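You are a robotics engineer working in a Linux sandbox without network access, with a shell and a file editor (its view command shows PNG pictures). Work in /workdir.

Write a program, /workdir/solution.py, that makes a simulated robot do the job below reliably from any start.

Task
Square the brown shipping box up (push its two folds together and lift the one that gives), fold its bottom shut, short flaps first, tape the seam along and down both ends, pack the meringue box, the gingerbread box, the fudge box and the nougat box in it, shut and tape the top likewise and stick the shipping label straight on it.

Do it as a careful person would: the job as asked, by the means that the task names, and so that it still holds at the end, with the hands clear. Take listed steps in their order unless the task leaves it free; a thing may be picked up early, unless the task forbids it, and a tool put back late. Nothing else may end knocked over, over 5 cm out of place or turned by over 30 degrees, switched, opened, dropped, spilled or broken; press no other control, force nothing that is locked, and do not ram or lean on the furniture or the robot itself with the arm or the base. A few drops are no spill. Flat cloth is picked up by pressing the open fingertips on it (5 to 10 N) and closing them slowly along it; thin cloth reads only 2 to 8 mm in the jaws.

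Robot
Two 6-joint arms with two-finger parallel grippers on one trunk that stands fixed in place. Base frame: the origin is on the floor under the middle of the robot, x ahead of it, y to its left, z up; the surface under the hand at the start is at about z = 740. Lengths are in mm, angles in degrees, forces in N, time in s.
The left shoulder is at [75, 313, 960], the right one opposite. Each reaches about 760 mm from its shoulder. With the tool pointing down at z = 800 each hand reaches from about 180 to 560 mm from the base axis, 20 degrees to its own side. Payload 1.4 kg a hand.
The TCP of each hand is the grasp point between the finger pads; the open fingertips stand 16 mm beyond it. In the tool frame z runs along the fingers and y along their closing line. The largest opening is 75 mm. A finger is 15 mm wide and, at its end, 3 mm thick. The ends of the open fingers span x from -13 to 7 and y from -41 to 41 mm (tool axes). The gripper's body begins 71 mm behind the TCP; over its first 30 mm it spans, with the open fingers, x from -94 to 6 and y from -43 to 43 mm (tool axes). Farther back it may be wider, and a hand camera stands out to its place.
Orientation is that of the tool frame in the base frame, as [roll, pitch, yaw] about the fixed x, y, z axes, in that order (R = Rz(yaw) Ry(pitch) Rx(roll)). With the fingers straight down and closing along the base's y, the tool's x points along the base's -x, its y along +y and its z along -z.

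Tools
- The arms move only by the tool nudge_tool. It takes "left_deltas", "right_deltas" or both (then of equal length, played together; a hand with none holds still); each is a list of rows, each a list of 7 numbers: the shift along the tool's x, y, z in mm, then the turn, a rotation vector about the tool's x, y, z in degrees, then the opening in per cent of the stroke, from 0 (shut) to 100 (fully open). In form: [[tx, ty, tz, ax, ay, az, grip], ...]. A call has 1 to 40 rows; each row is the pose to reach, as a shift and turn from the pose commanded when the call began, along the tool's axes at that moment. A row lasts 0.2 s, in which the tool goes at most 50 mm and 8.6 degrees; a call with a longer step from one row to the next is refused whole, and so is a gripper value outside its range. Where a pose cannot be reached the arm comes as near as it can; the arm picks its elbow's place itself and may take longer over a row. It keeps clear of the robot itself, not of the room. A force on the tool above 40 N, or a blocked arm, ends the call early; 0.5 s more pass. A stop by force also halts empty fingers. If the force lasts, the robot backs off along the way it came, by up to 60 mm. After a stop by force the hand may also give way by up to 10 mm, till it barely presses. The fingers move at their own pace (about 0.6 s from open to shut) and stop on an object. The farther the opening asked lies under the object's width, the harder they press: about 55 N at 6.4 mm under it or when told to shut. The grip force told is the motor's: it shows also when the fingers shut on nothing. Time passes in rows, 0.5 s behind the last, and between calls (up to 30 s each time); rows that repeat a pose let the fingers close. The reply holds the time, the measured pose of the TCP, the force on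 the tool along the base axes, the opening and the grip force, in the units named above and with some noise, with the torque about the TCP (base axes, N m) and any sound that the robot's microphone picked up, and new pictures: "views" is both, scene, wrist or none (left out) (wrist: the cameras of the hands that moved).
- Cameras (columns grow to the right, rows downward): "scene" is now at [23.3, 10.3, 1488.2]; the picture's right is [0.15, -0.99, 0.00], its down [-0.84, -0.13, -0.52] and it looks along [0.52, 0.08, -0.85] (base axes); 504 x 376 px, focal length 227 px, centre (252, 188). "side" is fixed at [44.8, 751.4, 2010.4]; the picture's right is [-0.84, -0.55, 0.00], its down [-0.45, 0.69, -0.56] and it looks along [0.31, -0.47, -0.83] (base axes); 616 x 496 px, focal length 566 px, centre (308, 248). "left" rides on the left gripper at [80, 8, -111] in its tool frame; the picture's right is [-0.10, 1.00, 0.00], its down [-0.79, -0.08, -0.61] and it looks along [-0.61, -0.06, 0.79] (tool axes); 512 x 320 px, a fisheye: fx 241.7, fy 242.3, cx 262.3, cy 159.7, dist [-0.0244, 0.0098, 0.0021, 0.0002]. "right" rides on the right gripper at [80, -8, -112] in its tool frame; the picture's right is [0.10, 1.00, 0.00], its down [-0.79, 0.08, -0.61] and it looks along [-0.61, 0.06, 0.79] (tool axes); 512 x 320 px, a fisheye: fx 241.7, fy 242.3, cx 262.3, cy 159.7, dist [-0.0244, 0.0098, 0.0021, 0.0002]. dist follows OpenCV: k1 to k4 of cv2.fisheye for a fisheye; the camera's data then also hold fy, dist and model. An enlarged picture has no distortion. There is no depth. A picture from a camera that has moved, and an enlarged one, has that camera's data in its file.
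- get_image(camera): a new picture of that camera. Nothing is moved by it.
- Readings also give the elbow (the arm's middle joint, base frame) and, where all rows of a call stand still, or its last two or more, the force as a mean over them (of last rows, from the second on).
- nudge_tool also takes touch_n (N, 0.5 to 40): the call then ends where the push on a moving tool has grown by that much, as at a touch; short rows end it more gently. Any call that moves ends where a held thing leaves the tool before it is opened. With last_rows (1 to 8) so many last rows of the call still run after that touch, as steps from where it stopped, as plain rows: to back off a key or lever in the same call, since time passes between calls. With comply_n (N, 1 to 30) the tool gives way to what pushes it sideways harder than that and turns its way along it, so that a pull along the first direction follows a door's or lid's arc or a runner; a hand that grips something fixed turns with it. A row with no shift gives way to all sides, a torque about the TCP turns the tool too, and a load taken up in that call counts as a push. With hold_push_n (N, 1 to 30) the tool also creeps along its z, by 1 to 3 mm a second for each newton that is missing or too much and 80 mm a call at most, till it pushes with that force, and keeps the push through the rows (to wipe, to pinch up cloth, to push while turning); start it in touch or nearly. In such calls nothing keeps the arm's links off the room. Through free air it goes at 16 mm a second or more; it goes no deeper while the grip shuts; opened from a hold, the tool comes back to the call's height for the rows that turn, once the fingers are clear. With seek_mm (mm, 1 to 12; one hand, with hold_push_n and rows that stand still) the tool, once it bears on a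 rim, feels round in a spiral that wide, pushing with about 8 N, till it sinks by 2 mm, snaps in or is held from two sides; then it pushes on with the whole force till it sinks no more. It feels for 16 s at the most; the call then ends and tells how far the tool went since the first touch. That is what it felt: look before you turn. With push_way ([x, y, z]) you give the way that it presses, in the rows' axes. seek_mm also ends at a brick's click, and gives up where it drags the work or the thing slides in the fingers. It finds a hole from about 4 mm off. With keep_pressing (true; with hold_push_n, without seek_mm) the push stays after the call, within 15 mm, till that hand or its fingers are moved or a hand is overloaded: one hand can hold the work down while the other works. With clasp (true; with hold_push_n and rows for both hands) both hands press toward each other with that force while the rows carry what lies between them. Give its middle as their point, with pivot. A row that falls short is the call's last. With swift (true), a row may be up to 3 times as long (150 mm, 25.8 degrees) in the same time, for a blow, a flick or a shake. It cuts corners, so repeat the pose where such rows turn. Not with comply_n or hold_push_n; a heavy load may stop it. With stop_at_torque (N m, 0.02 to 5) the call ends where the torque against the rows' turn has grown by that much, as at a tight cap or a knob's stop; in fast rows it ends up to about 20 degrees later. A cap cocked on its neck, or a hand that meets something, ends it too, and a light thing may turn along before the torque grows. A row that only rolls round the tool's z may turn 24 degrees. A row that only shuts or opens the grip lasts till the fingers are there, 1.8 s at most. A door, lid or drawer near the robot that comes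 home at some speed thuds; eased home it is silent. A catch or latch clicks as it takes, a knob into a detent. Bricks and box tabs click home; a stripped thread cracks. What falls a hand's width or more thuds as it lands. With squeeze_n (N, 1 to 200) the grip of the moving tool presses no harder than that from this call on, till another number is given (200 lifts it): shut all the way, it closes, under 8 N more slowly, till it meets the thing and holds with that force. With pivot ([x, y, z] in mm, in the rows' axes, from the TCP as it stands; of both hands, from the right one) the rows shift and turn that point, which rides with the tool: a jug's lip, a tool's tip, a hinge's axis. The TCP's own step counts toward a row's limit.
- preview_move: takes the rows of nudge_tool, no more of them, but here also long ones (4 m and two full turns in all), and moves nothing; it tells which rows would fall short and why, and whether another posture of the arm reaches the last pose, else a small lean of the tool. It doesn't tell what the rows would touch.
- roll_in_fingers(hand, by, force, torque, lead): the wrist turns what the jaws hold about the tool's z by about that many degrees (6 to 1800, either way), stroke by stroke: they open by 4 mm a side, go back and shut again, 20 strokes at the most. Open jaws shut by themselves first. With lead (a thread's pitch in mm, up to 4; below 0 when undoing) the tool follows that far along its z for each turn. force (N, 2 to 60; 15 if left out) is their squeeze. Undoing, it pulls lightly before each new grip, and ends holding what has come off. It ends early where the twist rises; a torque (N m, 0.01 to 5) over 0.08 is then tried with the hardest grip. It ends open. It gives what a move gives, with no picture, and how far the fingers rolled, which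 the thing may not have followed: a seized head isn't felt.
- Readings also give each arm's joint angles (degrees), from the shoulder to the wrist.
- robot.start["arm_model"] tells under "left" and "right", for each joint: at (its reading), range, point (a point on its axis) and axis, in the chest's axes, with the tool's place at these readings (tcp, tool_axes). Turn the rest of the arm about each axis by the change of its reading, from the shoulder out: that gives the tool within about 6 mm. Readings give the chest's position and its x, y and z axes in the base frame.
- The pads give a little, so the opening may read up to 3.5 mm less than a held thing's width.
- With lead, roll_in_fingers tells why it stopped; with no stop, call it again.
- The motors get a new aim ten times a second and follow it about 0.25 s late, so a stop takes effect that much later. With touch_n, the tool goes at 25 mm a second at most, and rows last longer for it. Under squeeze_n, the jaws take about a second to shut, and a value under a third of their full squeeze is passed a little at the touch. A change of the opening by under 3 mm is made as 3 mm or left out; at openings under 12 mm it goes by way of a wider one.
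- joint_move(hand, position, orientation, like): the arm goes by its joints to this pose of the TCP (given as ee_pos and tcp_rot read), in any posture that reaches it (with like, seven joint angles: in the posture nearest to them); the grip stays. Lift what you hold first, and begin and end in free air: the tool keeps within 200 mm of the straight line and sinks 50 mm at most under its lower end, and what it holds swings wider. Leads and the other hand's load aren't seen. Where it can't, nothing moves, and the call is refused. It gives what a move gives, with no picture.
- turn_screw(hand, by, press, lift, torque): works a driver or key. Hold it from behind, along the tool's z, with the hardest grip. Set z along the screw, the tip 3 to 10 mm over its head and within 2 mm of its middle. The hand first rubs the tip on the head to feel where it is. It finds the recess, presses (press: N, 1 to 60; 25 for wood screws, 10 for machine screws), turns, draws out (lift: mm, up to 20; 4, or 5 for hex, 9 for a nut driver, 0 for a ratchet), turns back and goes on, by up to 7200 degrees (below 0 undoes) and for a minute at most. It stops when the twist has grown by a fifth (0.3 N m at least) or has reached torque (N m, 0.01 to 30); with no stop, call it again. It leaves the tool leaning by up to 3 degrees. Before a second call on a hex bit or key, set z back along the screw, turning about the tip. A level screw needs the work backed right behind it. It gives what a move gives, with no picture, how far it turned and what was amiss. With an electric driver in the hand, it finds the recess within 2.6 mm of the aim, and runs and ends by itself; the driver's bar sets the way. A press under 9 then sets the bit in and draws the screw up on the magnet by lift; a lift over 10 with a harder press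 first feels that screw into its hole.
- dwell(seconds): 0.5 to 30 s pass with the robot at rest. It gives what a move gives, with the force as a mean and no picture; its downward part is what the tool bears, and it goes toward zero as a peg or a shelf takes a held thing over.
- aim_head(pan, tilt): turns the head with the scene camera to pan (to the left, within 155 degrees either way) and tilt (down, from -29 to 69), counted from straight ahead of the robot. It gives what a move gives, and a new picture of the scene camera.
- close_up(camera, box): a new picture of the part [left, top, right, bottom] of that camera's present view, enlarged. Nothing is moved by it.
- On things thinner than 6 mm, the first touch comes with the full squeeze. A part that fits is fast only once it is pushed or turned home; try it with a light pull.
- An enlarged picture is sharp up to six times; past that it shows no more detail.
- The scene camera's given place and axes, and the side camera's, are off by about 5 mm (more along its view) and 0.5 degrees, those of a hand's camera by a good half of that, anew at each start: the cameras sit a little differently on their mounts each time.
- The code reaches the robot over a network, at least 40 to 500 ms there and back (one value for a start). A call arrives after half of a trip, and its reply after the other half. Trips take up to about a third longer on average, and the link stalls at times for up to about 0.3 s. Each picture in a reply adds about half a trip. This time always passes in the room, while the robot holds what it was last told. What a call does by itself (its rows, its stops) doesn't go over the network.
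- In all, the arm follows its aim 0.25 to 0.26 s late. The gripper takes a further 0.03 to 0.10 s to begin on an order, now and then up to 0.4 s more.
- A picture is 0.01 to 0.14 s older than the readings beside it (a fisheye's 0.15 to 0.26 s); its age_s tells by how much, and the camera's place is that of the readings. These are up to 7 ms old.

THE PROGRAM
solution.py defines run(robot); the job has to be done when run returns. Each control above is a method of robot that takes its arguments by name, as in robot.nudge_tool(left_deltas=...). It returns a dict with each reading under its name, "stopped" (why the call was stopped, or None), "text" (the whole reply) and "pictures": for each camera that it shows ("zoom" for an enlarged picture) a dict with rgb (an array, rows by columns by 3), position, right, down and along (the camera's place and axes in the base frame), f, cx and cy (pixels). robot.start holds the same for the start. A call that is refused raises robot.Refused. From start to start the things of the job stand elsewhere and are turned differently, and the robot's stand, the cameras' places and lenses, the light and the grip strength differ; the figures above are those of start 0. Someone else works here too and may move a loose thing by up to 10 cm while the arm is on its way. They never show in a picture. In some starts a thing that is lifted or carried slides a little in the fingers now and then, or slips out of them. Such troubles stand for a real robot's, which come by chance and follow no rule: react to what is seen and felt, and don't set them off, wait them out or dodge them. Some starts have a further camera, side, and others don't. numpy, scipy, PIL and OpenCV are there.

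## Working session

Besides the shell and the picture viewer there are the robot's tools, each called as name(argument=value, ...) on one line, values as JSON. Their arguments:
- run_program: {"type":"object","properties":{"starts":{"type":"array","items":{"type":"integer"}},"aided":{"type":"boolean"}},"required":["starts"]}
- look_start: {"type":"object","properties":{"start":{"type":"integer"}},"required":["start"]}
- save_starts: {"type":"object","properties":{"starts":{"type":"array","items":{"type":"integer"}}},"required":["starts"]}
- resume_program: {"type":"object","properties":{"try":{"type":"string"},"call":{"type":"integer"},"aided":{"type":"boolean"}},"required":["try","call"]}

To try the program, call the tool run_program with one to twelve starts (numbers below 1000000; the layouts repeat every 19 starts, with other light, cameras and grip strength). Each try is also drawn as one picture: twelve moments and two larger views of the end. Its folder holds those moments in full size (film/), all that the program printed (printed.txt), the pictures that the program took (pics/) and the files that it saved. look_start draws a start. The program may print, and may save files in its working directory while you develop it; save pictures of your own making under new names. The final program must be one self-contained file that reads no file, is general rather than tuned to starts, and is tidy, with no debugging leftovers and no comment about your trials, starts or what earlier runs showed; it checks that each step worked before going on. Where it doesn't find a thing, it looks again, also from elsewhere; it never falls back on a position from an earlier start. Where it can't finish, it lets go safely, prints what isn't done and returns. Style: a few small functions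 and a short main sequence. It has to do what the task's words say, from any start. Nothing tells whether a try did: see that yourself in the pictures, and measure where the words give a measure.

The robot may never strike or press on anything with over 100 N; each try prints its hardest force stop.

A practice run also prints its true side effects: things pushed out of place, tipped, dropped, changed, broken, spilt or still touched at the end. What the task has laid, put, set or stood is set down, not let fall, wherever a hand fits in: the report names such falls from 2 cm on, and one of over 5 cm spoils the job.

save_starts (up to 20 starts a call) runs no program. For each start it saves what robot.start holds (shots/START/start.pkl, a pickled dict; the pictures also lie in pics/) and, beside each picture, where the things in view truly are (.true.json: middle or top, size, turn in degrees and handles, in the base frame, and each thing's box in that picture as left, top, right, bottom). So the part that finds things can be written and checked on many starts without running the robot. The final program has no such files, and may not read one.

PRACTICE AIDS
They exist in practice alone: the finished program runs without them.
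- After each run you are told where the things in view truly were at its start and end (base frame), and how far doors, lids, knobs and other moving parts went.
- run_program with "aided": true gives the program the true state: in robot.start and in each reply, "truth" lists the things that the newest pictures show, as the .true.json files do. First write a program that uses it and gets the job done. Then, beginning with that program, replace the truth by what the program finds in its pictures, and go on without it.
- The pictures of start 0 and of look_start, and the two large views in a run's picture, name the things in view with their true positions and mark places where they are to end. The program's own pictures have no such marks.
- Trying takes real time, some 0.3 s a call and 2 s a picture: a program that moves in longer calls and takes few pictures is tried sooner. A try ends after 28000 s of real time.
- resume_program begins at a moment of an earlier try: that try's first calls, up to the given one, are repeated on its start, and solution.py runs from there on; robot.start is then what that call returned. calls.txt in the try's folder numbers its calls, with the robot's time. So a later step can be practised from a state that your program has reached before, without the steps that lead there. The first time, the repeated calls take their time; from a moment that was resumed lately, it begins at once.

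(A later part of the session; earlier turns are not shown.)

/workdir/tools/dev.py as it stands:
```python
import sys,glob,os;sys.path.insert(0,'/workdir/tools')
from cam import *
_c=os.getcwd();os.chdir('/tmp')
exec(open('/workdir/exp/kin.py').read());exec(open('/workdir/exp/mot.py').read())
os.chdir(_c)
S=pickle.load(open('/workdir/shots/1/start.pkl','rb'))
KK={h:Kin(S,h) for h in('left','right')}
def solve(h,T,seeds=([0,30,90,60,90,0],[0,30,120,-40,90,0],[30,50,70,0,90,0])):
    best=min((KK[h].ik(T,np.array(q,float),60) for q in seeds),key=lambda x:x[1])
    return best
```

```bash
cd /workdir; cat src/c_robot.py
```

```text
# ---------------------------------------------------------------- the arms

JOINTS = [0, 1, 3, 4, 5, 6]                           # the readings that belong to real joints
STIFFNESS = np.radians([80, 80, 80, 12, 12, 12]) * 1000  # N mm per degree
FRICTION = np.array([0.3, 0.9, 0.9, 0.9, 0.9, 0.7])   # degrees by which a joint trails its command
HOME = np.array([0.0, 0, 90, 0, 90, 0])               # upper arm upright, hand straight ahead
PARKED = np.array([-42.0, 0, 95, 75, 90, 0])
SHOWN = np.array([[26, 54, 48, 79, 90, 35], [-17, 40, 66, 75, 38, -102], [-27, 36, 70, 67, 42, 16],
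                  [-39, 6, 125, 54, 45, 1], [1, 1, 103, 76, 90, 44], [8, -23, 131, 43, 36, -66],
                  [6, -43, 159, 13, 36, -87], [44, -10, 153, -38, 56, -68], [24, 21, 115, -27, 39, -56],
                  [20, 30, 90, 35, 50, -30]], float)   # postures in which the head sees both fingertips
TIP = 16.0                                            # a hand's frame lies this far beyond the TCP


class GiveUp(Exception):
    """A step can't be done."""


def hand(tip, toward=0, pitch=90, roll=0, lean=0):
    """A hand frame whose fingers point along this heading and so far down, leaning to the right.

    Unrolled, the camera is below the hand; a roll of 90 takes it to the left.
    """
    return frame(tip) @ turn(Z, toward) @ turn(X, lean) @ turn(Y, 90 + pitch) @ turn(Z, roll)


def hand_blocks(T, opening=75):
    """The room that a hand takes up."""
    side = opening / 2
    return [block(T, low, high) for low, high in (
        ((-30, -side - 8, -35), (6, side + 8, 0)), ((-65, -side - 18, -60), (6, side + 18, -35)),
        ((-100, -side - 42, -125), (8, side + 42, -60)), ((-80, -36, -250), (0, 36, -125)),
        ((0, -25, -160), (112, 25, -105)))]


class Arm:
    """One arm: its geometry, how far it truly is from its readings, and what it was last told."""

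    def __init__(self, start, side):
        model, chest = start["arm_model"][side], np.array(start["chest position"])
        self.zero, self.limits = np.array(model["at"])[JOINTS], (np.array(model["range"])[JOINTS] + (1, -1)).T
        self.pivots, self.axes = np.array(model["point"])[JOINTS] + chest, unit(np.array(model["axis"])[JOINTS])
        self.tool = aim(model["tcp"] + chest, *np.array(model["tool_axes"])[[2, 0]])
        self.home = self.chain(HOME)
        self.error = np.zeros(9)                      # joint offsets and a shift of the shoulder
        self.read = self.goal = self.told = np.array(start[side + "_joint angles"])[JOINTS]
        self.lead, self.bias = np.zeros(6), np.zeros(6)
        self.push, self.grip = np.zeros(3), 100.0
        self.point = np.zeros(3)                      # where in the hand's frame the push is exerted
        self.load = (np.zeros(3), 0.0)                # the middle and the weight of what it holds

    def chain(self, q):
        """The TCP's frame, the joints' places and their axes, as the robot reckons them."""
        T, pivots, axes = np.eye(4), [], []
        for pivot, axis, angle in zip(self.pivots, self.axes, q - self.zero):
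            pivots.append(at(T, pivot))
            axes.append(T[:3, :3] @ axis)
            T = T @ turn(axis, angle, pivot)
        return T @ self.tool, np.array(pivots), np.array(axes)

    def pose(self, q):
        """Where the hand truly is at these readings."""
        return frame(self.error[6:]) @ self.chain(q + self.error[:6])[0] @ shift(z=TIP)

    def jacobian(self, q, point):
        """How far a point of the hand moves for a degree of each joint."""
        T, pivots, axes = self.chain(q + self.error[:6])
        return np.radians(np.cross(axes, at(T, TIP * Z + point) - pivots)).T

    def solve(self, T):
        """The readings that put the hand at T, and by how much T lies beyond the arm's length."""
        home, (base, shoulder, elbow, pitch, yaw, roll), axes = self.home
        motion, hand_way = frame(-self.error[6:]) @ T @ inv(home @ shift(z=TIP)), axes[0, 2]
        wrist = at(motion, (yaw[0], roll[1], roll[2])) - base
        down, left, spin = Rotation.from_matrix((turn(Z, -heading(wrist)) @ motion)[:3, :3]).as_euler("YZX", True)
        upper, fore, span = (complex(v[0], v[2]) for v in (
            elbow - shoulder, pitch - elbow, (np.hypot(*wrist[:2]), 0, wrist[2]) + base - shoulder
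            - (yaw - pitch)[0] * np.array([cos(down), 0, -sin(down)])))
        bend = np.arccos(np.clip((abs(span) ** 2 - abs(upper) ** 2 - abs(fore) ** 2) / abs(2 * upper * fore), -1, 1))
        first = np.angle((abs(upper) + abs(fore) * np.exp(-1j * bend)) * upper / span, True)
        second = np.degrees(bend) + np.angle(fore / upper, True)
        q = HOME + (hand_way * heading(wrist), first, second, down - first - second, -hand_way * left, hand_way * spin)
        return q - self.error[:6], max(abs(span) - abs(upper) - abs(fore) + 4, 0)

    def strain(self, path):
        """How ill a list of poses suits the arm: 0 if all are easy, over 14 if one can't be reached."""
        worst = 0
        for T in np.reshape(path, (-1, 4, 4)):
            q, beyond = self.solve(T)
            room = np.minimum(q - self.limits[0], self.limits[1] - q).min()
            wrist, camera = at(T, [(0, 0, -186), (85, 0, -130)])[:, 0]
            worst = max(worst, beyond + max(13 - room, 0) + max(205 - wrist, 135 - camera, 0))
        return worst

    def give(self, q):
        """How far the soft joints must be told beyond q to bear the load and push as wanted."""
        middle, weight = self.load
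        return np.degrees(self.push @ self.jacobian(q, self.point) + weight * self.jacobian(q, middle)[2]) / STIFFNESS

    def firmer(self, most):
        """The push, up to most, that takes up the better part of what the tip lags behind its goal."""
        J = self.jacobian(self.goal, self.point)
        softness = J * np.degrees(1 / STIFFNESS) @ J.T + np.eye(3)
        push = self.push + 0.8 * np.linalg.solve(softness, at(self.pose(self.goal) - self.pose(self.read), self.point))
        return push * min(1, most / np.linalg.norm(push))

    def command(self, q):
        """The command that brings the arm to q, ahead of it by the joints' friction."""
        self.lead, self.goal = np.clip(self.lead + 6 * (q - self.goal), -FRICTION, FRICTION), q
        return np.clip(q + self.lead + self.bias + self.give(q), *self.limits)

    def blocks(self):
        pivots = self.chain(self.read + self.error[:6])[1] + self.error[6:]
        links = [block(aim(a, b - a, X + Y), (-42, -42, -35), (42, 42, np.linalg.norm(b - a) + 35))
                 for a, b in zip(pivots[1:5], pivots[2:])]
        return links + hand_blocks(self.pose(self.read), 0.75 * self.grip)


class Rig:
    """The robot, moved by true poses of its fingertips."""

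    def __init__(self, robot):
        self.robot, self.last = robot, robot.start
        self.arms = {side: Arm(robot.start, side) for side in HANDS}
        self.camera, self.camera_error = robot.start["pictures"]["scene"], np.eye(4)

    def note(self, reply):
        self.last = reply
        for side, arm in self.arms.items():
            arm.read = np.array(reply[side + "_joint angles"])[JOINTS]
        return reply

    def pose(self, side):
        return self.arms[side].pose(self.arms[side].read)

    def goal(self, side):
        return self.arms[side].pose(self.arms[side].goal)

    def opening(self, side):
        return self.last[side + "_opening"]

    def anchor(self, side):
        """Tell the arm to stay where it is, so that its command is known."""
        arm = self.arms[side]
        q = arm.read
        T = arm.chain(q)[0]
        angles = Rotation.from_matrix(T[:3, :3]).as_euler("xyz", degrees=True)
        self.note(self.robot.joint_move(hand=side, position=T[:3, 3].tolist(), orientation=angles.tolist()))
        arm.told = arm.goal = q
        arm.lead, arm.bias, arm.push = np.zeros(6), np.zeros(6), np.zeros(3)

    def play(self, commands, **options):
        """Send equally long lists of joint commands as rows, split where a step is too long."""
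        rows = {side: [] for side in commands}
        for step in zip(*commands.values()):
            ends = {side: ((rows[side] or [self.arms[side].told])[-1], q) for side, q in zip(commands, step)}
            size = max(np.max(np.array(apart(*map(self.arms[side].pose, pair))) / (46, 7.8))
                       for side, pair in ends.items())
            for side, (a, b) in ends.items():
                rows[side] += list(np.linspace(a, b, int(size) + 2)[1:])
        for first in range(0, len(rows[side]), 40):
            deltas = {}
            for side in rows:
                arm, part = self.arms[side], rows[side][first:first + 40]
                base = inv(arm.chain(arm.told)[0])
                deltas[side + "_deltas"] = [[*D[:3, 3].tolist(), *rotvec(D).tolist(), arm.grip]
                                            for D in (base @ arm.chain(q)[0] for q in part)]
                arm.told = part[-1]
            reply = self.note(self.robot.nudge_tool(**deltas, **options))
            if reply["stopped"] or "short" in reply["text"]:
                log("STOP", reply["stopped"], [line for line in reply["text"].splitlines() if "short" in line])
                for side in rows:
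                    self.anchor(side)
                return False
        return True

    def move(self, paths, speed=150, push=None):
        """Take the hands through their lists of poses, straight from one to the next, at speed mm/s.

        push gives for a hand the force that its tip is to exert by the end of the first leg.
        """
        paths = {side: [self.goal(side), *np.reshape(path, (-1, 4, 4))] for side, path in paths.items()}
        commands = {side: [] for side in paths}
        for leg in zip(*(zip(path, path[1:]) for path in paths.values())):
            size = max(max(far, 5 * angle) for far, angle in (apart(*ends) for ends in leg))
            count = max(int(size / (0.2 * speed)) + 1, 4 if push else 1)
            for side, ends in zip(paths, leg):
                arm = self.arms[side]
                pushes = np.linspace(arm.push, (push or {}).get(side, arm.push), count + 1)
                for i in range(1, count + 1):
                    q, miss = arm.solve(between(*ends, i / count))
                    if miss > 2 or (q < arm.limits[0]).any() or (q > arm.limits[1]).any():
                        unreach(side, round(miss), q)
                    q = np.clip(q, *arm.limits)
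                    arm.push = pushes[i]
                    commands[side].append(arm.command(q))
            push = None
        return self.play(commands)

    def easiest(self, side, options, plan):
        """Of the options, the earliest whose planned poses suit the arm about as well as any."""
        best = (np.inf, None)
        for i, option in enumerate(options):
            if best[0] > i / 2:
                best = min(best, (self.arms[side].strain(plan(option)) + i / 2, i))
        log("easiest", side, options[best[1]], round(best[0], 1))
        return options[best[1]]

    def swing(self, postures):
        """Take the arms to these joint angles, each joint at an even pace."""
        count = int(max(np.abs(q - self.arms[side].goal).max() for side, q in postures.items()) / 6) + 1
        return self.play({side: [self.arms[side].command(step)
                                 for step in np.linspace(self.arms[side].goal, q, count + 1)[1:]]
                          for side, q in postures.items()})

    def settle(self, *sides):
        """In free air, correct the commands till the hands stand where they should."""
        for _ in range(4):
            commands = {}
            for side in sides:
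                arm = self.arms[side]
                miss = arm.goal - arm.read
                if apart(self.pose(side), self.goal(side))[0] > 1.5 or np.abs(miss).max() > 0.7:
                    off = np.abs(miss) > 0.15
                    lead = np.where(off, FRICTION * np.sign(miss), arm.lead)
                    q = arm.told + off * (miss + 0.8 * (lead - arm.lead) * (lead * arm.lead <= 0))
                    arm.lead, arm.bias = lead, q - arm.goal - lead - arm.give(arm.goal)
                    commands[side] = [np.clip(q, *arm.limits)] * 2
            if not commands:
                return
            self.play(commands)

    def grip(self, openings, squeeze=200):
        """Open or shut the fingers to so many millimetres."""
        for side, opening in openings.items():
            self.arms[side].grip = float(np.clip(opening / 0.75, 0, 100))
        self.play({side: [self.arms[side].told] * 4 for side in openings}, squeeze_n=squeeze)

    def rest(self, seconds=0.6):
        self.note(self.robot.dwell(seconds=seconds))

    def corrected(self, picture):
        axes = {k: self.camera_error[:3, :3] @ picture[k] for k in ("right", "down", "along")}
        return {**picture, **axes, "position": at(self.camera_error, picture["position"])}

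    def look(self, point, radius):
        """A close-up from the head of what lies within radius of a point."""
        view, point = self.corrected(self.camera), np.array(point, float)
        size = np.array(view["rgb"].shape[1::-1])
        half = np.minimum(size / size[1] * radius * scale(view, point), size / 2).astype(int)
        middle = np.clip(project(view, point), half, size - half).astype(int)
        reply = self.robot.close_up(camera="scene", box=np.r_[middle - half, middle + half].tolist())
        return self.corrected(reply["pictures"]["zoom"])

    def blocks(self):
        return [b for arm in self.arms.values() for b in arm.blocks()]


# ---------------------------------------------------------------- calibration

def finger_corners(side, opening):
    """The corners of the last 36 mm of a finger in the hand's frame: four at its tip, then four behind."""
    section = np.array([[5, 0, 0], [-6, 0, 0], [5, 2.5, 0], [-6, 2, 0],
                        [5.5, 0, -36], [-37, 0, -36], [5.5, 9.5, -36], [-37, 9, -36]])
    return (section + (0, opening / 2, 0)) * (1, side, 1)


def finger_match(picture, corners, reach):
    """How well a dark finger with these corners fits, for every shift of up to reach pixels."""
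    pixels = project(picture, corners)
    low = np.floor(pixels.min(0)).astype(int) - 8
    size = np.ceil(pixels.max(0)).astype(int) + 8 - low
    shape, root = np.zeros(size[::-1] * 3, np.uint8), np.ones(size[::-1], np.uint8)
    cv2.fillConvexPoly(shape, cv2.convexHull((((pixels - low) * 3 + 1) * 16).astype(np.int32)), 255, shift=4)
    cv2.fillConvexPoly(root, cv2.convexHull((pixels[4:] - low).astype(np.int32)), 0)
    shape = cv2.GaussianBlur(cv2.resize(shape, tuple(size), interpolation=cv2.INTER_AREA) / 255, (0, 0), 1)
    weight = np.clip(cv2.distanceTransform(root, cv2.DIST_L2, 3) / 8 - 0.5, 0, 1)
    outline = (-np.dstack(np.gradient(shape)) * weight[..., None]).astype(np.float32)
    slope = np.dstack(np.gradient(cv2.GaussianBlur(np.log(picture["rgb"].max(2) + np.float32(10)), (0, 0), 0.8)))
    slope /= np.linalg.norm(slope, axis=2, keepdims=True) + 0.1
    window = cv2.warpAffine(slope, np.c_[np.eye(2), reach - low], tuple(size + 2 * reach))
    return cv2.matchTemplate(window, outline, cv2.TM_CCORR) / np.linalg.norm(outline, axis=2).sum()


def find_fingertips(picture, T, opening, reach, slack):
    """The pixels of both fingertips, sought within reach mm of the pose T; None if they don't show."""
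    reach, slack = (int(mm * scale(picture, T[:3, 3])) for mm in (reach, slack))
    fingers = [at(T, finger_corners(side, opening)) for side in (-1, 1)]
    fits = [finger_match(picture, corners, reach + slack) for corners in fingers]
    both = sum(cv2.dilate(fit, np.ones((2 * slack + 1,) * 2)) for fit in fits)[slack:-slack, slack:-slack]
    u, v = cv2.minMaxLoc(cv2.GaussianBlur(both, (0, 0), 2))[3]
    peaks = [cv2.minMaxLoc(fit[v:v + 2 * slack + 1, u:u + 2 * slack + 1]) for fit in fits]
    if min(peak[1] for peak in peaks) < 0.33:
        return None
    return np.array([project(picture, corners[:4].mean(0)) + peak[3] + (u, v) - reach - slack
                     for corners, peak in zip(fingers, peaks)])


def fit_arm(arm, views):
    """Find an arm's errors from (readings, opening, picture) views of its fingertips; True if they agree."""
    def misses(error):
        arm.error, found = error, []
        for q, opening, picture, pixels in seen:
            tips = at(arm.pose(q), [finger_corners(side, opening)[:4].mean(0) for side in (-1, 1)])
            miss = (project(picture, tips) - pixels) / scale(picture, tips[0])
            found += [miss.mean(0), (miss[0] - miss[1]) / 0.6]
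        return np.concatenate(found + [error / (1, 1.5, 1.5, 4, 3, 3, 20, 10, 8)])

    for reach, slack in ((38, 5), (12, 3), (4, 2)):
        seen = [(q, opening, picture, find_fingertips(picture, arm.pose(q), opening, reach, slack))
                for q, opening, picture in views]
        seen = [view for view in seen if view[3] is not None]
        fit = least_squares(misses, arm.error, loss="soft_l1")
        arm.error = fit.x
    log("cal", len(seen), fit.fun[:-9].std(), fit.x)
    return len(seen) >= 6 and np.median(np.abs(fit.fun)) < 1.5


def show_fingers(rig, side):
    views = []
    for q in SHOWN:
        rig.swing({side: q})
        rig.rest()
        views.append((rig.arms[side].read, rig.opening(side), rig.look(rig.pose(side)[:3, 3], 80)))
    rig.swing({side: PARKED})
    return views
```

```bash
cd /workdir; cat src/d_box.py src/e_square.py src/f_clasp.py src/g_flaps.py src/h_gun.py
```

```text
# ---------------------------------------------------------------- the box

# The box's frame: x along the seam, y across it, z out of the end that is worked on.
LONG, SHORT, DEEP, FLAP, CARD = 110.0, 80.0, 51.0, 80.0, 4.0


def walls(skew=90):
    """The frames of front, right, back and left wall (y inward), with their half widths."""
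    lean = SHORT * np.array([cos(skew), sin(skew), 0])
    return [(frame(-lean), LONG), (shift(LONG) @ turn(Z, skew), SHORT),
            (frame(lean) @ turn(Z, 180), LONG), (shift(-LONG) @ turn(Z, 180 + skew), SHORT)]


def flap_frame(wall, fold, end=1, skew=90):
    """The frame at a flap's crease: z toward its free edge, y out of its inner face."""
    W, _ = walls(skew)[wall]
    return W @ turn(Y, 90 - 90 * end) @ shift(z=DEEP - CARD * (wall % 2)) @ turn(X, -fold)


def flap_block(wall, fold, end=1, skew=90):
    half = walls()[wall][1] - CARD
    return block(flap_frame(wall, fold, end, skew), (-half, -CARD, 0), (half, 0, FLAP))


def box_blocks(near=(0,) * 4, far=(0,) * 4, skew=90):
    """The box's panels, with the flaps of its two ends folded by these angles."""
    panels = [block(W, (-half, -CARD, -DEEP + CARD * (i % 2)), (half, 0, DEEP - CARD * (i % 2)))
              for i, (W, half) in enumerate(walls(skew))]
    return panels + [flap_block(i, folds[i], end, skew) for end, folds in ((1, near), (-1, far)) for i in range(4)]



# ---------------------------------------------------------------- squaring up

# A bench frame lies on the table under the flat box: x away from the robot, y toward the left fold.
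FOLD, SLOT, JAW = LONG + SHORT, LONG - SHORT, 37.5


def lying(skew):
    """The frame of the box in a bench frame under the middle of its front wall."""
    return aim((0, -SHORT * cos(skew), CARD + SHORT * sin(skew)), -X, -Y)


def find_flat(rig, bench, radius, spread):
    model = box_blocks(skew=3)
    mount = shift(y=SHORT) @ lying(3)
    T, fit = locate(Edges(rig.look(bench[:3, 3], radius)), block_edges(model), bench @ mount,
                    (spread[0], 0, spread[0], 0, spread[1], 0), model, rig.blocks())
    log("flat", (T @ inv(mount))[:3, 3], fit)
    return T @ inv(mount)


def prise(rig, bench):
    """Spread the fingers in the slot between two flaps and lift, so that the folds leave their dead centre."""
    along = -68 if bench[0, 3] > 385 else 64
    pose = lambda y, z: bench @ hand((along, y, z), pitch=87)
    tip = lambda: at(inv(bench), rig.pose("left")[:3, 3])
    rig.move({"left": [pose(SLOT, 130), pose(SLOT, 30)]})
    drift = 0
    for y in SLOT + np.array([0, 2, -2, 4, -4, 1, -1, 6, -6]):
        rig.move({"left": pose(y - drift, 22)}, speed=40)
        rig.settle("left")
        rig.move({"left": pose(y - drift, 0)}, speed=30)
        rig.rest()
        log("hop", y, tip())
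        if tip()[2] < 7.5:
            break
        drift += 0.7 * (tip()[1] - y)
    else:
        return
    y = tip()[1]
    rig.move({"left": pose(y, 5)})
    rig.grip({"left": 14})
    rig.move({"left": [pose(y, 50), pose(y + 5, 100)]}, speed=50)
    rig.rest(6)
    dev(rig, "lifted")
    rig.grip({"left": 0})
    for z in range(110, 190, 10):
        dev(rig, "z%d %.1f %.1f" % (z, rig.opening("left"), rig.last["left_gripper_force"]))
        if rig.last["left_gripper_force"] > 10:
            break
        rig.move({"left": pose(y + 5, z)}, speed=50)
        rig.rest(3)
    rig.move({"left": pose(y + 60, 170)})


def erect(rig, bench, over=152):
    """Push the folds together, lift the right one and take it past square, since the card springs back."""
    def slide(skew):
        return 2 * SHORT * (1 - cos(min(skew, 85)))

    def stop(skew, pitch):
        tip = (-15, FOLD + 2 - slide(skew), np.interp(skew, (15, 30), (-3, 8)))
        return bench @ hand(tip, pitch=pitch, lean=-np.interp(skew, (20, 85, 115), (0, 33, 53)))

    def fork(skew, pitch):
        fold = np.array([-15, -SLOT - slide(skew) - 2 * SHORT * cos(skew), 2 * SHORT * sin(skew) + 2 * CARD])
        behind = np.interp(skew, (3, 90, 120, 152), (2, 3, 11, 24))
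        return bench @ hand(fold - (0, behind, 15), pitch=pitch, lean=22) @ shift(y=20)

    pitches = (85, 78, 70, 62, 54, 92)
    a = rig.easiest("left", pitches, lambda pitch: [stop(skew, pitch) for skew in (3, 55, 115)])
    b = rig.easiest("right", pitches, lambda pitch: [fork(skew, pitch) for skew in (3, 90, over)])
    left = bench[:3, 1]
    out = {"left": frame(9 * left) @ stop(3, a), "right": frame(-9 * left) @ fork(3, b)}
    rig.grip({"left": 0, "right": 40})
    rig.move({side: [shift(z=140) @ T, shift(z=25) @ T] for side, T in out.items()})
    rig.settle(*HANDS)
    rig.move({side: shift(z=-3) @ T for side, T in out.items()}, speed=40)
    rig.rest()
    dev(rig, "down")
    rig.move({"left": stop(3, a), "right": fork(3, b)}, push={"left": -4 * left - 2 * Z, "right": 4 * left})
    dev(rig, "squeeze")
    for skew, ahead, down in ((12, 4, 0), (25, 4, 0.5), (40, 4, 1), (55, 4, 1.5), (70, 4, 2), (85, 4, 3),
                              (100, 4, 4), (115, 3, 6)):
        rig.move({"left": stop(skew, a), "right": fork(skew, b)}, speed=60,
                 push={"left": -ahead * left, "right": ahead * left - down * Z})
        dev(rig, "th%d" % skew)
    rig.move({"right": fork(115, b)}, push={"right": left - 7 * Z})
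    dev(rig, "top")
    rig.move({"left": [frame(30 * left) @ stop(115, a), frame(110 * left + 130 * Z) @ stop(100, a)]},
             push={"left": np.zeros(3)})
    dev(rig, "leftoff")
    for skew, down in ((125, 5), (140, 3), (over, 2.5)):
        rig.move({"right": fork(skew, b)}, speed=60, push={"right": 0.5 * left - down * Z})
        dev(rig, "th%d" % skew)
    rig.rest(18)
    dev(rig, "held")
    rig.move({"right": [fork(skew, b) for skew in (140, 125, 110)]}, speed=60, push={"right": np.zeros(3)})
    dev(rig, "back")
    rig.move({"right": [fork(95, b), frame(40 * Z - 40 * left) @ fork(90, b)]}, speed=60)
    dev(rig, "free")

# ---------------------------------------------------------------- moving the box

# A seat is a level frame at the box's middle: y along the seam, x away from the robot.
WAYS = {"left": 1, "right": -1}
STANDING = aim((0, 0, 0), Z, -Y)


def clasping(seat, tilt, gap=0):
    """Both hands with their shut tips at the middle of the box's end walls."""
    return {side: seat @ shift(y=way * (LONG + CARD + 2 + gap)) @ turn(Y, tilt) @ hand((0, 0, 0), -45 * way, 0)
            for side, way in WAYS.items()}


def squeeze(rig, seat, tilt, force, speed=80):
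    rig.move(clasping(seat, tilt), speed, {side: -way * force * seat[:3, 1] for side, way in WAYS.items()})


def clasp(rig, seat, tilt):
    rig.grip(dict.fromkeys(HANDS, 0))
    rig.move({side: [shift(z=130) @ T, T] for side, T in clasping(seat, tilt, 22).items()})
    rig.settle(*HANDS)
    squeeze(rig, seat, tilt, 0, 40)
    squeeze(rig, seat, tilt, 7)


def unclasp(rig, seat, tilt):
    squeeze(rig, seat, tilt, 0)
    rig.move(clasping(seat, tilt, 25), 60)
    rig.move({side: shift(z=130) @ T for side, T in clasping(seat, 60, 60).items()})


def upend(rig, hold, landing, sweep):
    """Lift the box by a point off its middle, so that it swings round under it, and set it down at landing.

    sweep is how far its corners lie from that point.
    """
    def over(T, height):
        return shift(z=TABLE + height - T[2, 3]) @ T

    clasp(rig, hold, 45)
    dev(rig, "clasp")
    squeeze(rig, over(between(hold, landing, 0.3), sweep - 25), 52, 7, 40)
    dev(rig, "lift")
    squeeze(rig, over(between(hold, landing, 0.6), sweep + 15), 60, 7, 30)
    dev(rig, "lift2")
    rig.rest(3)
    squeeze(rig, over(landing @ shift(-10), sweep + 12), 72, 6, 40)
    dev(rig, "turned")
    squeeze(rig, shift(z=-8) @ landing, 72, 5, 30)
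    dev(rig, "down")
    unclasp(rig, shift(z=-4) @ landing, 72)
    dev(rig, "free")

# ---------------------------------------------------------------- the flaps

OPEN, SHUT = (0,) * 4, (90,) * 4


def find_box(rig, seat, upper, lower, spread=(30, 12)):
    """The seat of the standing box, whose upper and lower flaps are folded by these angles."""
    edges, found = Edges(rig.look(seat[:3, 3] + 25 * Z, 200)), []
    for skew in (90, 86, 94):
        model = box_blocks(upper, lower, skew)
        T, fit = locate(edges, block_edges(model), seat @ STANDING, (spread[0], spread[0], 0, 0, 0, spread[1]),
                        model, rig.blocks())
        found.append((fit, skew, T @ inv(STANDING)))
        log("box", skew, T[:3, 3], round(heading(T[:3, 1]), 1), round(fit, 2))
    return max(found, key=lambda f: f[0])[2]


def fold(rig, seat, grips, angles, hold):
    """Fold two opposite flaps together, so that their pushes cancel, and hold them till the creases set.

    grips gives for each hand its wall, its place on the flap and its attitude.
    """
    def hands(angle, gap=0):
        return {side: frame(at(seat @ STANDING @ flap_frame(wall, angle), (along, -CARD - 2 - gap, radius)))
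                @ frame(axes=seat[:3, :3]) @ attitude for side, (wall, along, radius, attitude) in grips.items()}

    rig.move({side: [shift(z=45) @ T, T] for side, T in hands(0, 18).items()})
    rig.settle(*HANDS)
    dev(rig, "by")
    rig.move(hands(0), speed=40)
    for before, angle in zip(angles, angles[1:]):
        swivel = {side: turn(at(frame(axes=(seat @ STANDING @ flap_frame(wall, 0))[:3, :3]), X), before - angle)
                  for side, (wall, *_) in grips.items()}
        rig.move(hands(angle), speed=40, push={side: at(swivel[side], rig.arms[side].firmer(9)) for side in HANDS})
        log([(rig.arms[side].push, (rig.goal(side) - rig.pose(side))[:3, 3]) for side in HANDS])
        dev(rig, "f%d" % angle)
    rig.rest(hold)
    dev(rig, "held")
    rig.move(hands(angles[-1] - 40), speed=40, push=dict.fromkeys(HANDS, np.zeros(3)))
    rig.move({side: frame(way * 60 * seat[:3, 1] + 130 * Z) @ rig.goal(side) for side, way in WAYS.items()})
    dev(rig, "free")


def fold_short(rig, seat):
    fold(rig, seat, {"left": (3, 0, 58, hand((0, 0, 0), 0, 68, lean=-26)),
                     "right": (1, 0, 58, hand((0, 0, 0), 0, 60, lean=26))}, (0,10,20,30,45,60,75,90,105,120,132,136), 15)


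def pinching(seat, angle=0, above=0):
    """The left hand on the near end of the left long flap, which is folded by this angle."""
    return seat @ STANDING @ flap_frame(2, angle) @ hand((LONG - CARD - 20, -CARD / 2, 52 + above), 180, 25)


def drag(rig, seat, spot):
    """Pinch the left long flap and take the box to its spot by it."""
    rig.grip({"left": 36})
    rig.move({"left": [pinching(seat, above=above) for above in (110, 50)]})
    rig.settle("left")
    rig.move({"left": pinching(seat)}, speed=50)
    rig.settle("left")
    rig.grip({"left": 0})
    dev(rig, "pinch")
    rig.move({"left": [shift(z=10) @ pinching(between(seat, spot, t)) for t in np.linspace(0, 1, 5)]}, speed=50)
    rig.settle("left")
    rig.move({"left": pinching(spot)}, speed=30)
    dev(rig, "moved")


def fold_long(rig, seat):
    """Bend the pinched flap in while the short ones are held down, then push the other one in against it."""
    def pusher(angle, gap=0):
        tip = at(STANDING @ flap_frame(0, angle), (-10, -CARD - 3 - gap, 62))
        return seat @ hand(tip, 0, 55)

    holder, free = seat @ hand((-18, 0, DEEP - 10), 0, 57), np.zeros(3)
    rig.grip({"right": 75})
    rig.move({"right": [shift(z=30) @ holder @ shift(z=-130), shift(z=10) @ holder @ shift(z=-40)]})
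    rig.settle("right")
    rig.move({"right": holder, "left": pinching(seat)}, speed=40, push={"right": -1.5 * Z, "left": -6 * Z})
    dev(rig, "hold")
    rig.move({"left": [pinching(seat, angle) for angle in (15, 30, 45, 60)]}, speed=60)
    dev(rig, "bent")
    rig.move({"right": [holder @ shift(z=-125), shift(z=30) @ pusher(0, 25), pusher(0, 15)]}, push={"right": free})
    rig.settle("right")
    dev(rig, "by")
    before = 0
    for angle in (0, 8, 16, 28, 42, 56, 70, 82, 88):
        push = at(turn(seat[:3, 1], angle - before), rig.arms["right"].firmer(9))
        rig.move({"right": pusher(angle), "left": pinching(seat, 60)}, speed=40,
                 push={"right": push, "left": -push * (1, 1, 0) - 6 * Z})
        before = angle
        log(push, (rig.goal("right") - rig.pose("right"))[:3, 3])
        if angle in (16,42,88): dev(rig, "f%d" % angle)
    rig.rest(12)
    rig.move({"right": [pusher(70), pusher(50, 15), shift(z=90) @ pusher(10, 20)],
              "left": [pinching(seat, angle) for angle in (55, 45, 36)]}, speed=60, push=dict.fromkeys(HANDS, free))
    rig.grip({"left": 30})
    rig.move({"left": [pinching(seat, 36, 45), shift(z=70) @ pinching(seat, 25, 55)]}, speed=80)
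    dev(rig, "open")

# ---------------------------------------------------------------- the tape gun

# The gun's frame lies in the middle of its handle: x toward the roller, z up as it lies on the table.
ROLL, ROLLER, GUN_LEVEL = np.array([121.0, 24, 0]), np.array([229.0, -34, 0]), TABLE + 29


def ring(middle, radius, count=24):
    points = [middle + radius * level(angle) for angle in np.linspace(0, 360, count + 1)]
    return list(zip(points, points[1:]))


def gun_model():
    """The gun's edges, and blocks that fill it."""
    handle = block(np.eye(4), (-64, -11, -16), (64, 11, 16))
    solids = [block(frame(middle) @ turn(Z, angle), (-0.9 * radius, -0.37 * radius, -24),
                    (0.9 * radius, 0.37 * radius, 24))
              for middle, radius in ((ROLL, 54), (ROLLER, 12)) for angle in (0, 45, 90, 135)]
    lines = ring(ROLL + 24 * Z, 54) + ring(ROLL + 24 * Z, 38) + ring(ROLL - 24 * Z, 54) + ring(ROLLER + 25 * Z, 12, 8)
    return block_edges([handle]) + lines, solids + [handle]


def find_gun(rig, guess, spread, others=()):
    lines, solids = gun_model()
    T, fit = locate(Edges(rig.look(at(guess, 85 * X), 190)), lines, guess, spread, solids, rig.blocks() + list(others))
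    log("gun", T[:3, 3], round(heading(T[:3, 0]), 1), round(fit, 2), "rel", (inv(guess) @ T)[:3, 3], rotvec(inv(guess) @ T))
    return T
```

```bash
cd /workdir; cat exp/dev.py exp/gun.py exp/e32.py exp/e33.py
```

```text
# ---- dev helpers
import pickle,os
np.set_printoptions(precision=1,suppress=True,linewidth=200)
LOG=open('log.txt','w')
def log(*a): print(*a,file=LOG,flush=True)
def things(r): return {t['name'].replace('brown shipping box','').strip():t for t in r.get('truth',[])}
def show(g,tag,cam='side',P=None,rad=230):
    if P is None: r=g.robot.get_image(camera=cam)
    else:
        p=g.side if cam=='side' else g.camera;P=np.array(P,float);size=np.array(p['rgb'].shape[1::-1])
        half=np.minimum(size/size[1]*rad*scale(p,P),size/2).astype(int);m=np.clip(project(p,P),half,size-half).astype(int)
        r=g.robot.close_up(camera=cam,box=np.r_[m-half,m+half].tolist())
    g.shots=getattr(g,'shots',0)+1;os.makedirs('s',exist_ok=True)
    cv2.imwrite('s/%02d_%s.png'%(g.shots,tag),list(r['pictures'].values())[0]['rgb'][:,:,::-1])
    t=things(r)
    log(tag,'|',' '.join(f"{''.join(w[0] for w in k.split())}={v['now']:.0f}" for k,v in sorted(t.items()) if 'now' in v and abs(v['now'])>0.6),'| in',t.get('inside',{}).get('top'),t.get('inside',{}).get('yaw'),'| box',t.get('',{}).get('centre'),t.get('',{}).get('tilt'),'| tips',g.pose('left')[:3,3],g.pose('right')[:3,3])
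    u=t.get(getattr(g,'watch',None))
    if u: log('     ',{k:v for k,v in u.items() if k in('centre','yaw','tilt','handles','foot_top_z')},'Fr',g.last['right_force'],g.opening('right'))
    new=[k for k in t if 'tape' in k and k!='red tape gun']
    for k in new: log('     ',t[k])
    return t
def save(g,**k):
    pickle.dump(({n:v for n,v in vars(g).items() if n not in('robot','arms')},{h:vars(a) for h,a in g.arms.items()},k),open('state.pkl','wb'))
def resume(robot,run):
    START=pickle.load(open('/workdir/shots/1/start.pkl','rb'))
    G,A,k=pickle.load(open(f'/workdir/runs/{run}/state.pkl','rb'))
    g=Rig.__new__(Rig);vars(g).update(G);g.robot=robot;g.arms={};g.shots=0
    for h in A: g.arms[h]=Arm.__new__(Arm);vars(g.arms[h]).update(A[h]);g.arms[h].home=g.arms[h].chain(HOME);g.arms[h].limits=Arm(START,h).limits;vars(g.arms[h]).setdefault('point',np.zeros(3));vars(g.arms[h]).setdefault('load',(np.zeros(3),0.))
    g.note(robot.start) if 'left_ee_pos' in robot.start else None
    return g,k
def lowest(T,op=0):
    return min(at(T,finger_corners(s,op))[:,2].min() for s in(-1,1))
def touch(g,h,T,op=0):
    a=g.arms[h];T=shift(z=TABLE-lowest(T,op))@T
    g.move({h:shift(z=14)@T});g.settle(h);g.move({h:shift(z=-12)@T},speed=30);g.rest()
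    q=a.read-(a.goal-a.read)/6;dz=TABLE-lowest(a.pose(q),op);log('touch',h,'dz',dz,g.pose(h)[:3,3]-T[:3,3],g.last[h+'_force'])
    g.move({h:shift(z=14)@T},speed=60);a.error[8]+=dz
def st(g,h,tag=''):
    a=g.arms[h];G=g.goal(h)[:3,3]
    log(tag,h[0],'goal',G,'is',g.pose(h)[:3,3]-G,'told',a.pose(a.told)[:3,3]-G,'F',np.array(g.last[h+'_force']))
def preview(g,h,Ts):
    a=g.arms[h];base=inv(a.chain(a.told)[0]);q=a.goal;rows=[]
    for T in Ts:
        q,m=a.solve(T)
        if m>2: return None
        D=base@a.chain(q)[0];rows.append([*D[:3,3].tolist(),*rotvec(D).tolist(),a.grip])
    return g.robot.preview_move(**{h+'_deltas':rows})
def leaning(tip,yaw,tilt,pitch):
    return turn(level(yaw),tilt,np.array(tip,float))@hand(tip,yaw,pitch)
def creep(g,h,T,n):
    A=g.goal(h)
    for i in range(n): g.move({h:between(A,T,(i+1)/n)},speed=20);g.settle(h)
def dev(g,tag,rad=240):
    if not hasattr(g,'focus'): return
    t=show(g,tag,getattr(g,'cam','scene'),P=g.focus,rad=rad)
UN=[0]
def unreach(*a):
    UN[0]+=1
    if UN[0]<4 or UN[0]%20==0: log('UNREACH',UN[0],*a)
def gun_at(S,s,z,e): return S@frame((s,0,z),np.array([[-cos(e),0,-sin(e)],[-sin(e),0,cos(e)],[0,1,0]]).T)@frame(-ROLLER)
class Stroke:
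    def __init__(s,g,S,B): s.g,s.S,s.B,s.trim=g,S,B,np.zeros(3);s.a=g.arms['right']
    def where(s): return at(inv(s.S)@s.g.pose('right'),s.a.point)
    def go(s,u,z,e,fu=0,fz=0,tol=4,speed=40,cam=None,tries=4):
        g,S,a=s.g,s.S,s.a;F=S[:3,:3]@(fu,0,fz);P=np.eye(3)-(np.outer(unit(F),unit(F)) if F.any() else 0)
        heard=[]
        for i in range(tries):
            g.move({'right':gun_at(S,u,z,e)@s.B},speed=speed,push={'right':F+s.trim})
            heard+=[l for l in g.last['text'].splitlines() if 'heard' in l]
            J=a.jacobian(a.goal,a.point);K=inv(J*np.degrees(1/STIFFNESS)@J.T+np.eye(3))
            miss=P@at(a.pose(a.goal)-a.pose(a.read),a.point)
            s.trim=s.trim+0.7*P@K@miss;s.trim*=min(1,6/np.linalg.norm(s.trim))
            if np.linalg.norm(miss)<tol: break
        log((u,z,e,fu,fz),i,'roller',s.where(),'trim',S[:3,:3].T@s.trim,'F',S[:3,:3].T@g.last['right_force'],heard)
        if cam: show(g,'s%d_z%d_e%d'%(u,z,e),cam,P=at(S,(np.clip(u,-100,100),0,-20)),rad=120)
def run(robot):
    g,k=resume(robot,'055_start1');g.focus=np.array([470,-30,930.]);g.cam='scene'
    seat,B,S,H=k['seat'],k['B'],k['S'],k['H'];a=g.arms['right'];st_=Stroke(g,S,B);go=st_.go
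    g.watch=None
    def gun(): 
        find_gun(g,g.pose('right')@inv(B),(8,8,8,5,5,8));log('open',g.opening('right'))
    go(-140,-70,97,tol=2);go(-127,-70,97);go(-126,-70,97,8)
    for z in (-55,-40,-25,-12): go(-126,z,97,8,speed=25)
    go(-126,-3,97,6);go(-127,-3,97,0.01);go(-128,20,97,tol=3);go(-99,18,97,tol=2);go(-99,12,97,0,-2,tol=2);go(-99,12,97,0,-5,tol=2);go(-99,12,97,0,-8)
    go(-85,12,92,0,-8);go(-55,12,83,0,-8,cam='side');go(-20,12,72,0,-8)
    g.move({'left':[H,shift(z=25)@H@shift(z=-30)]},speed=40,push={'left':np.zeros(3)});g.swing({'left':PARKED})
    go(15,12,62,0,-8);go(50,12,55,0,-8);go(80,12,50,0,-8);go(100,12,48,0,-8);gun()
    show(g,'end','side',P=at(S,(-70,0,-20)),rad=110)
    save(g,**k)
def run(robot):
    g,k=resume(robot,'048_start1');g.focus=np.array([465,0,930.]);g.cam='scene'
    spot=shift(480,25,871)@turn(Z,57)
    drag(g,k['seat'],spot);fold_long(g,spot)
    g.swing({h:PARKED for h in HANDS});dev(g,'end')
    seat=find_box(g,spot,(53,88,36,88),OPEN);save(g,seat=seat)
```

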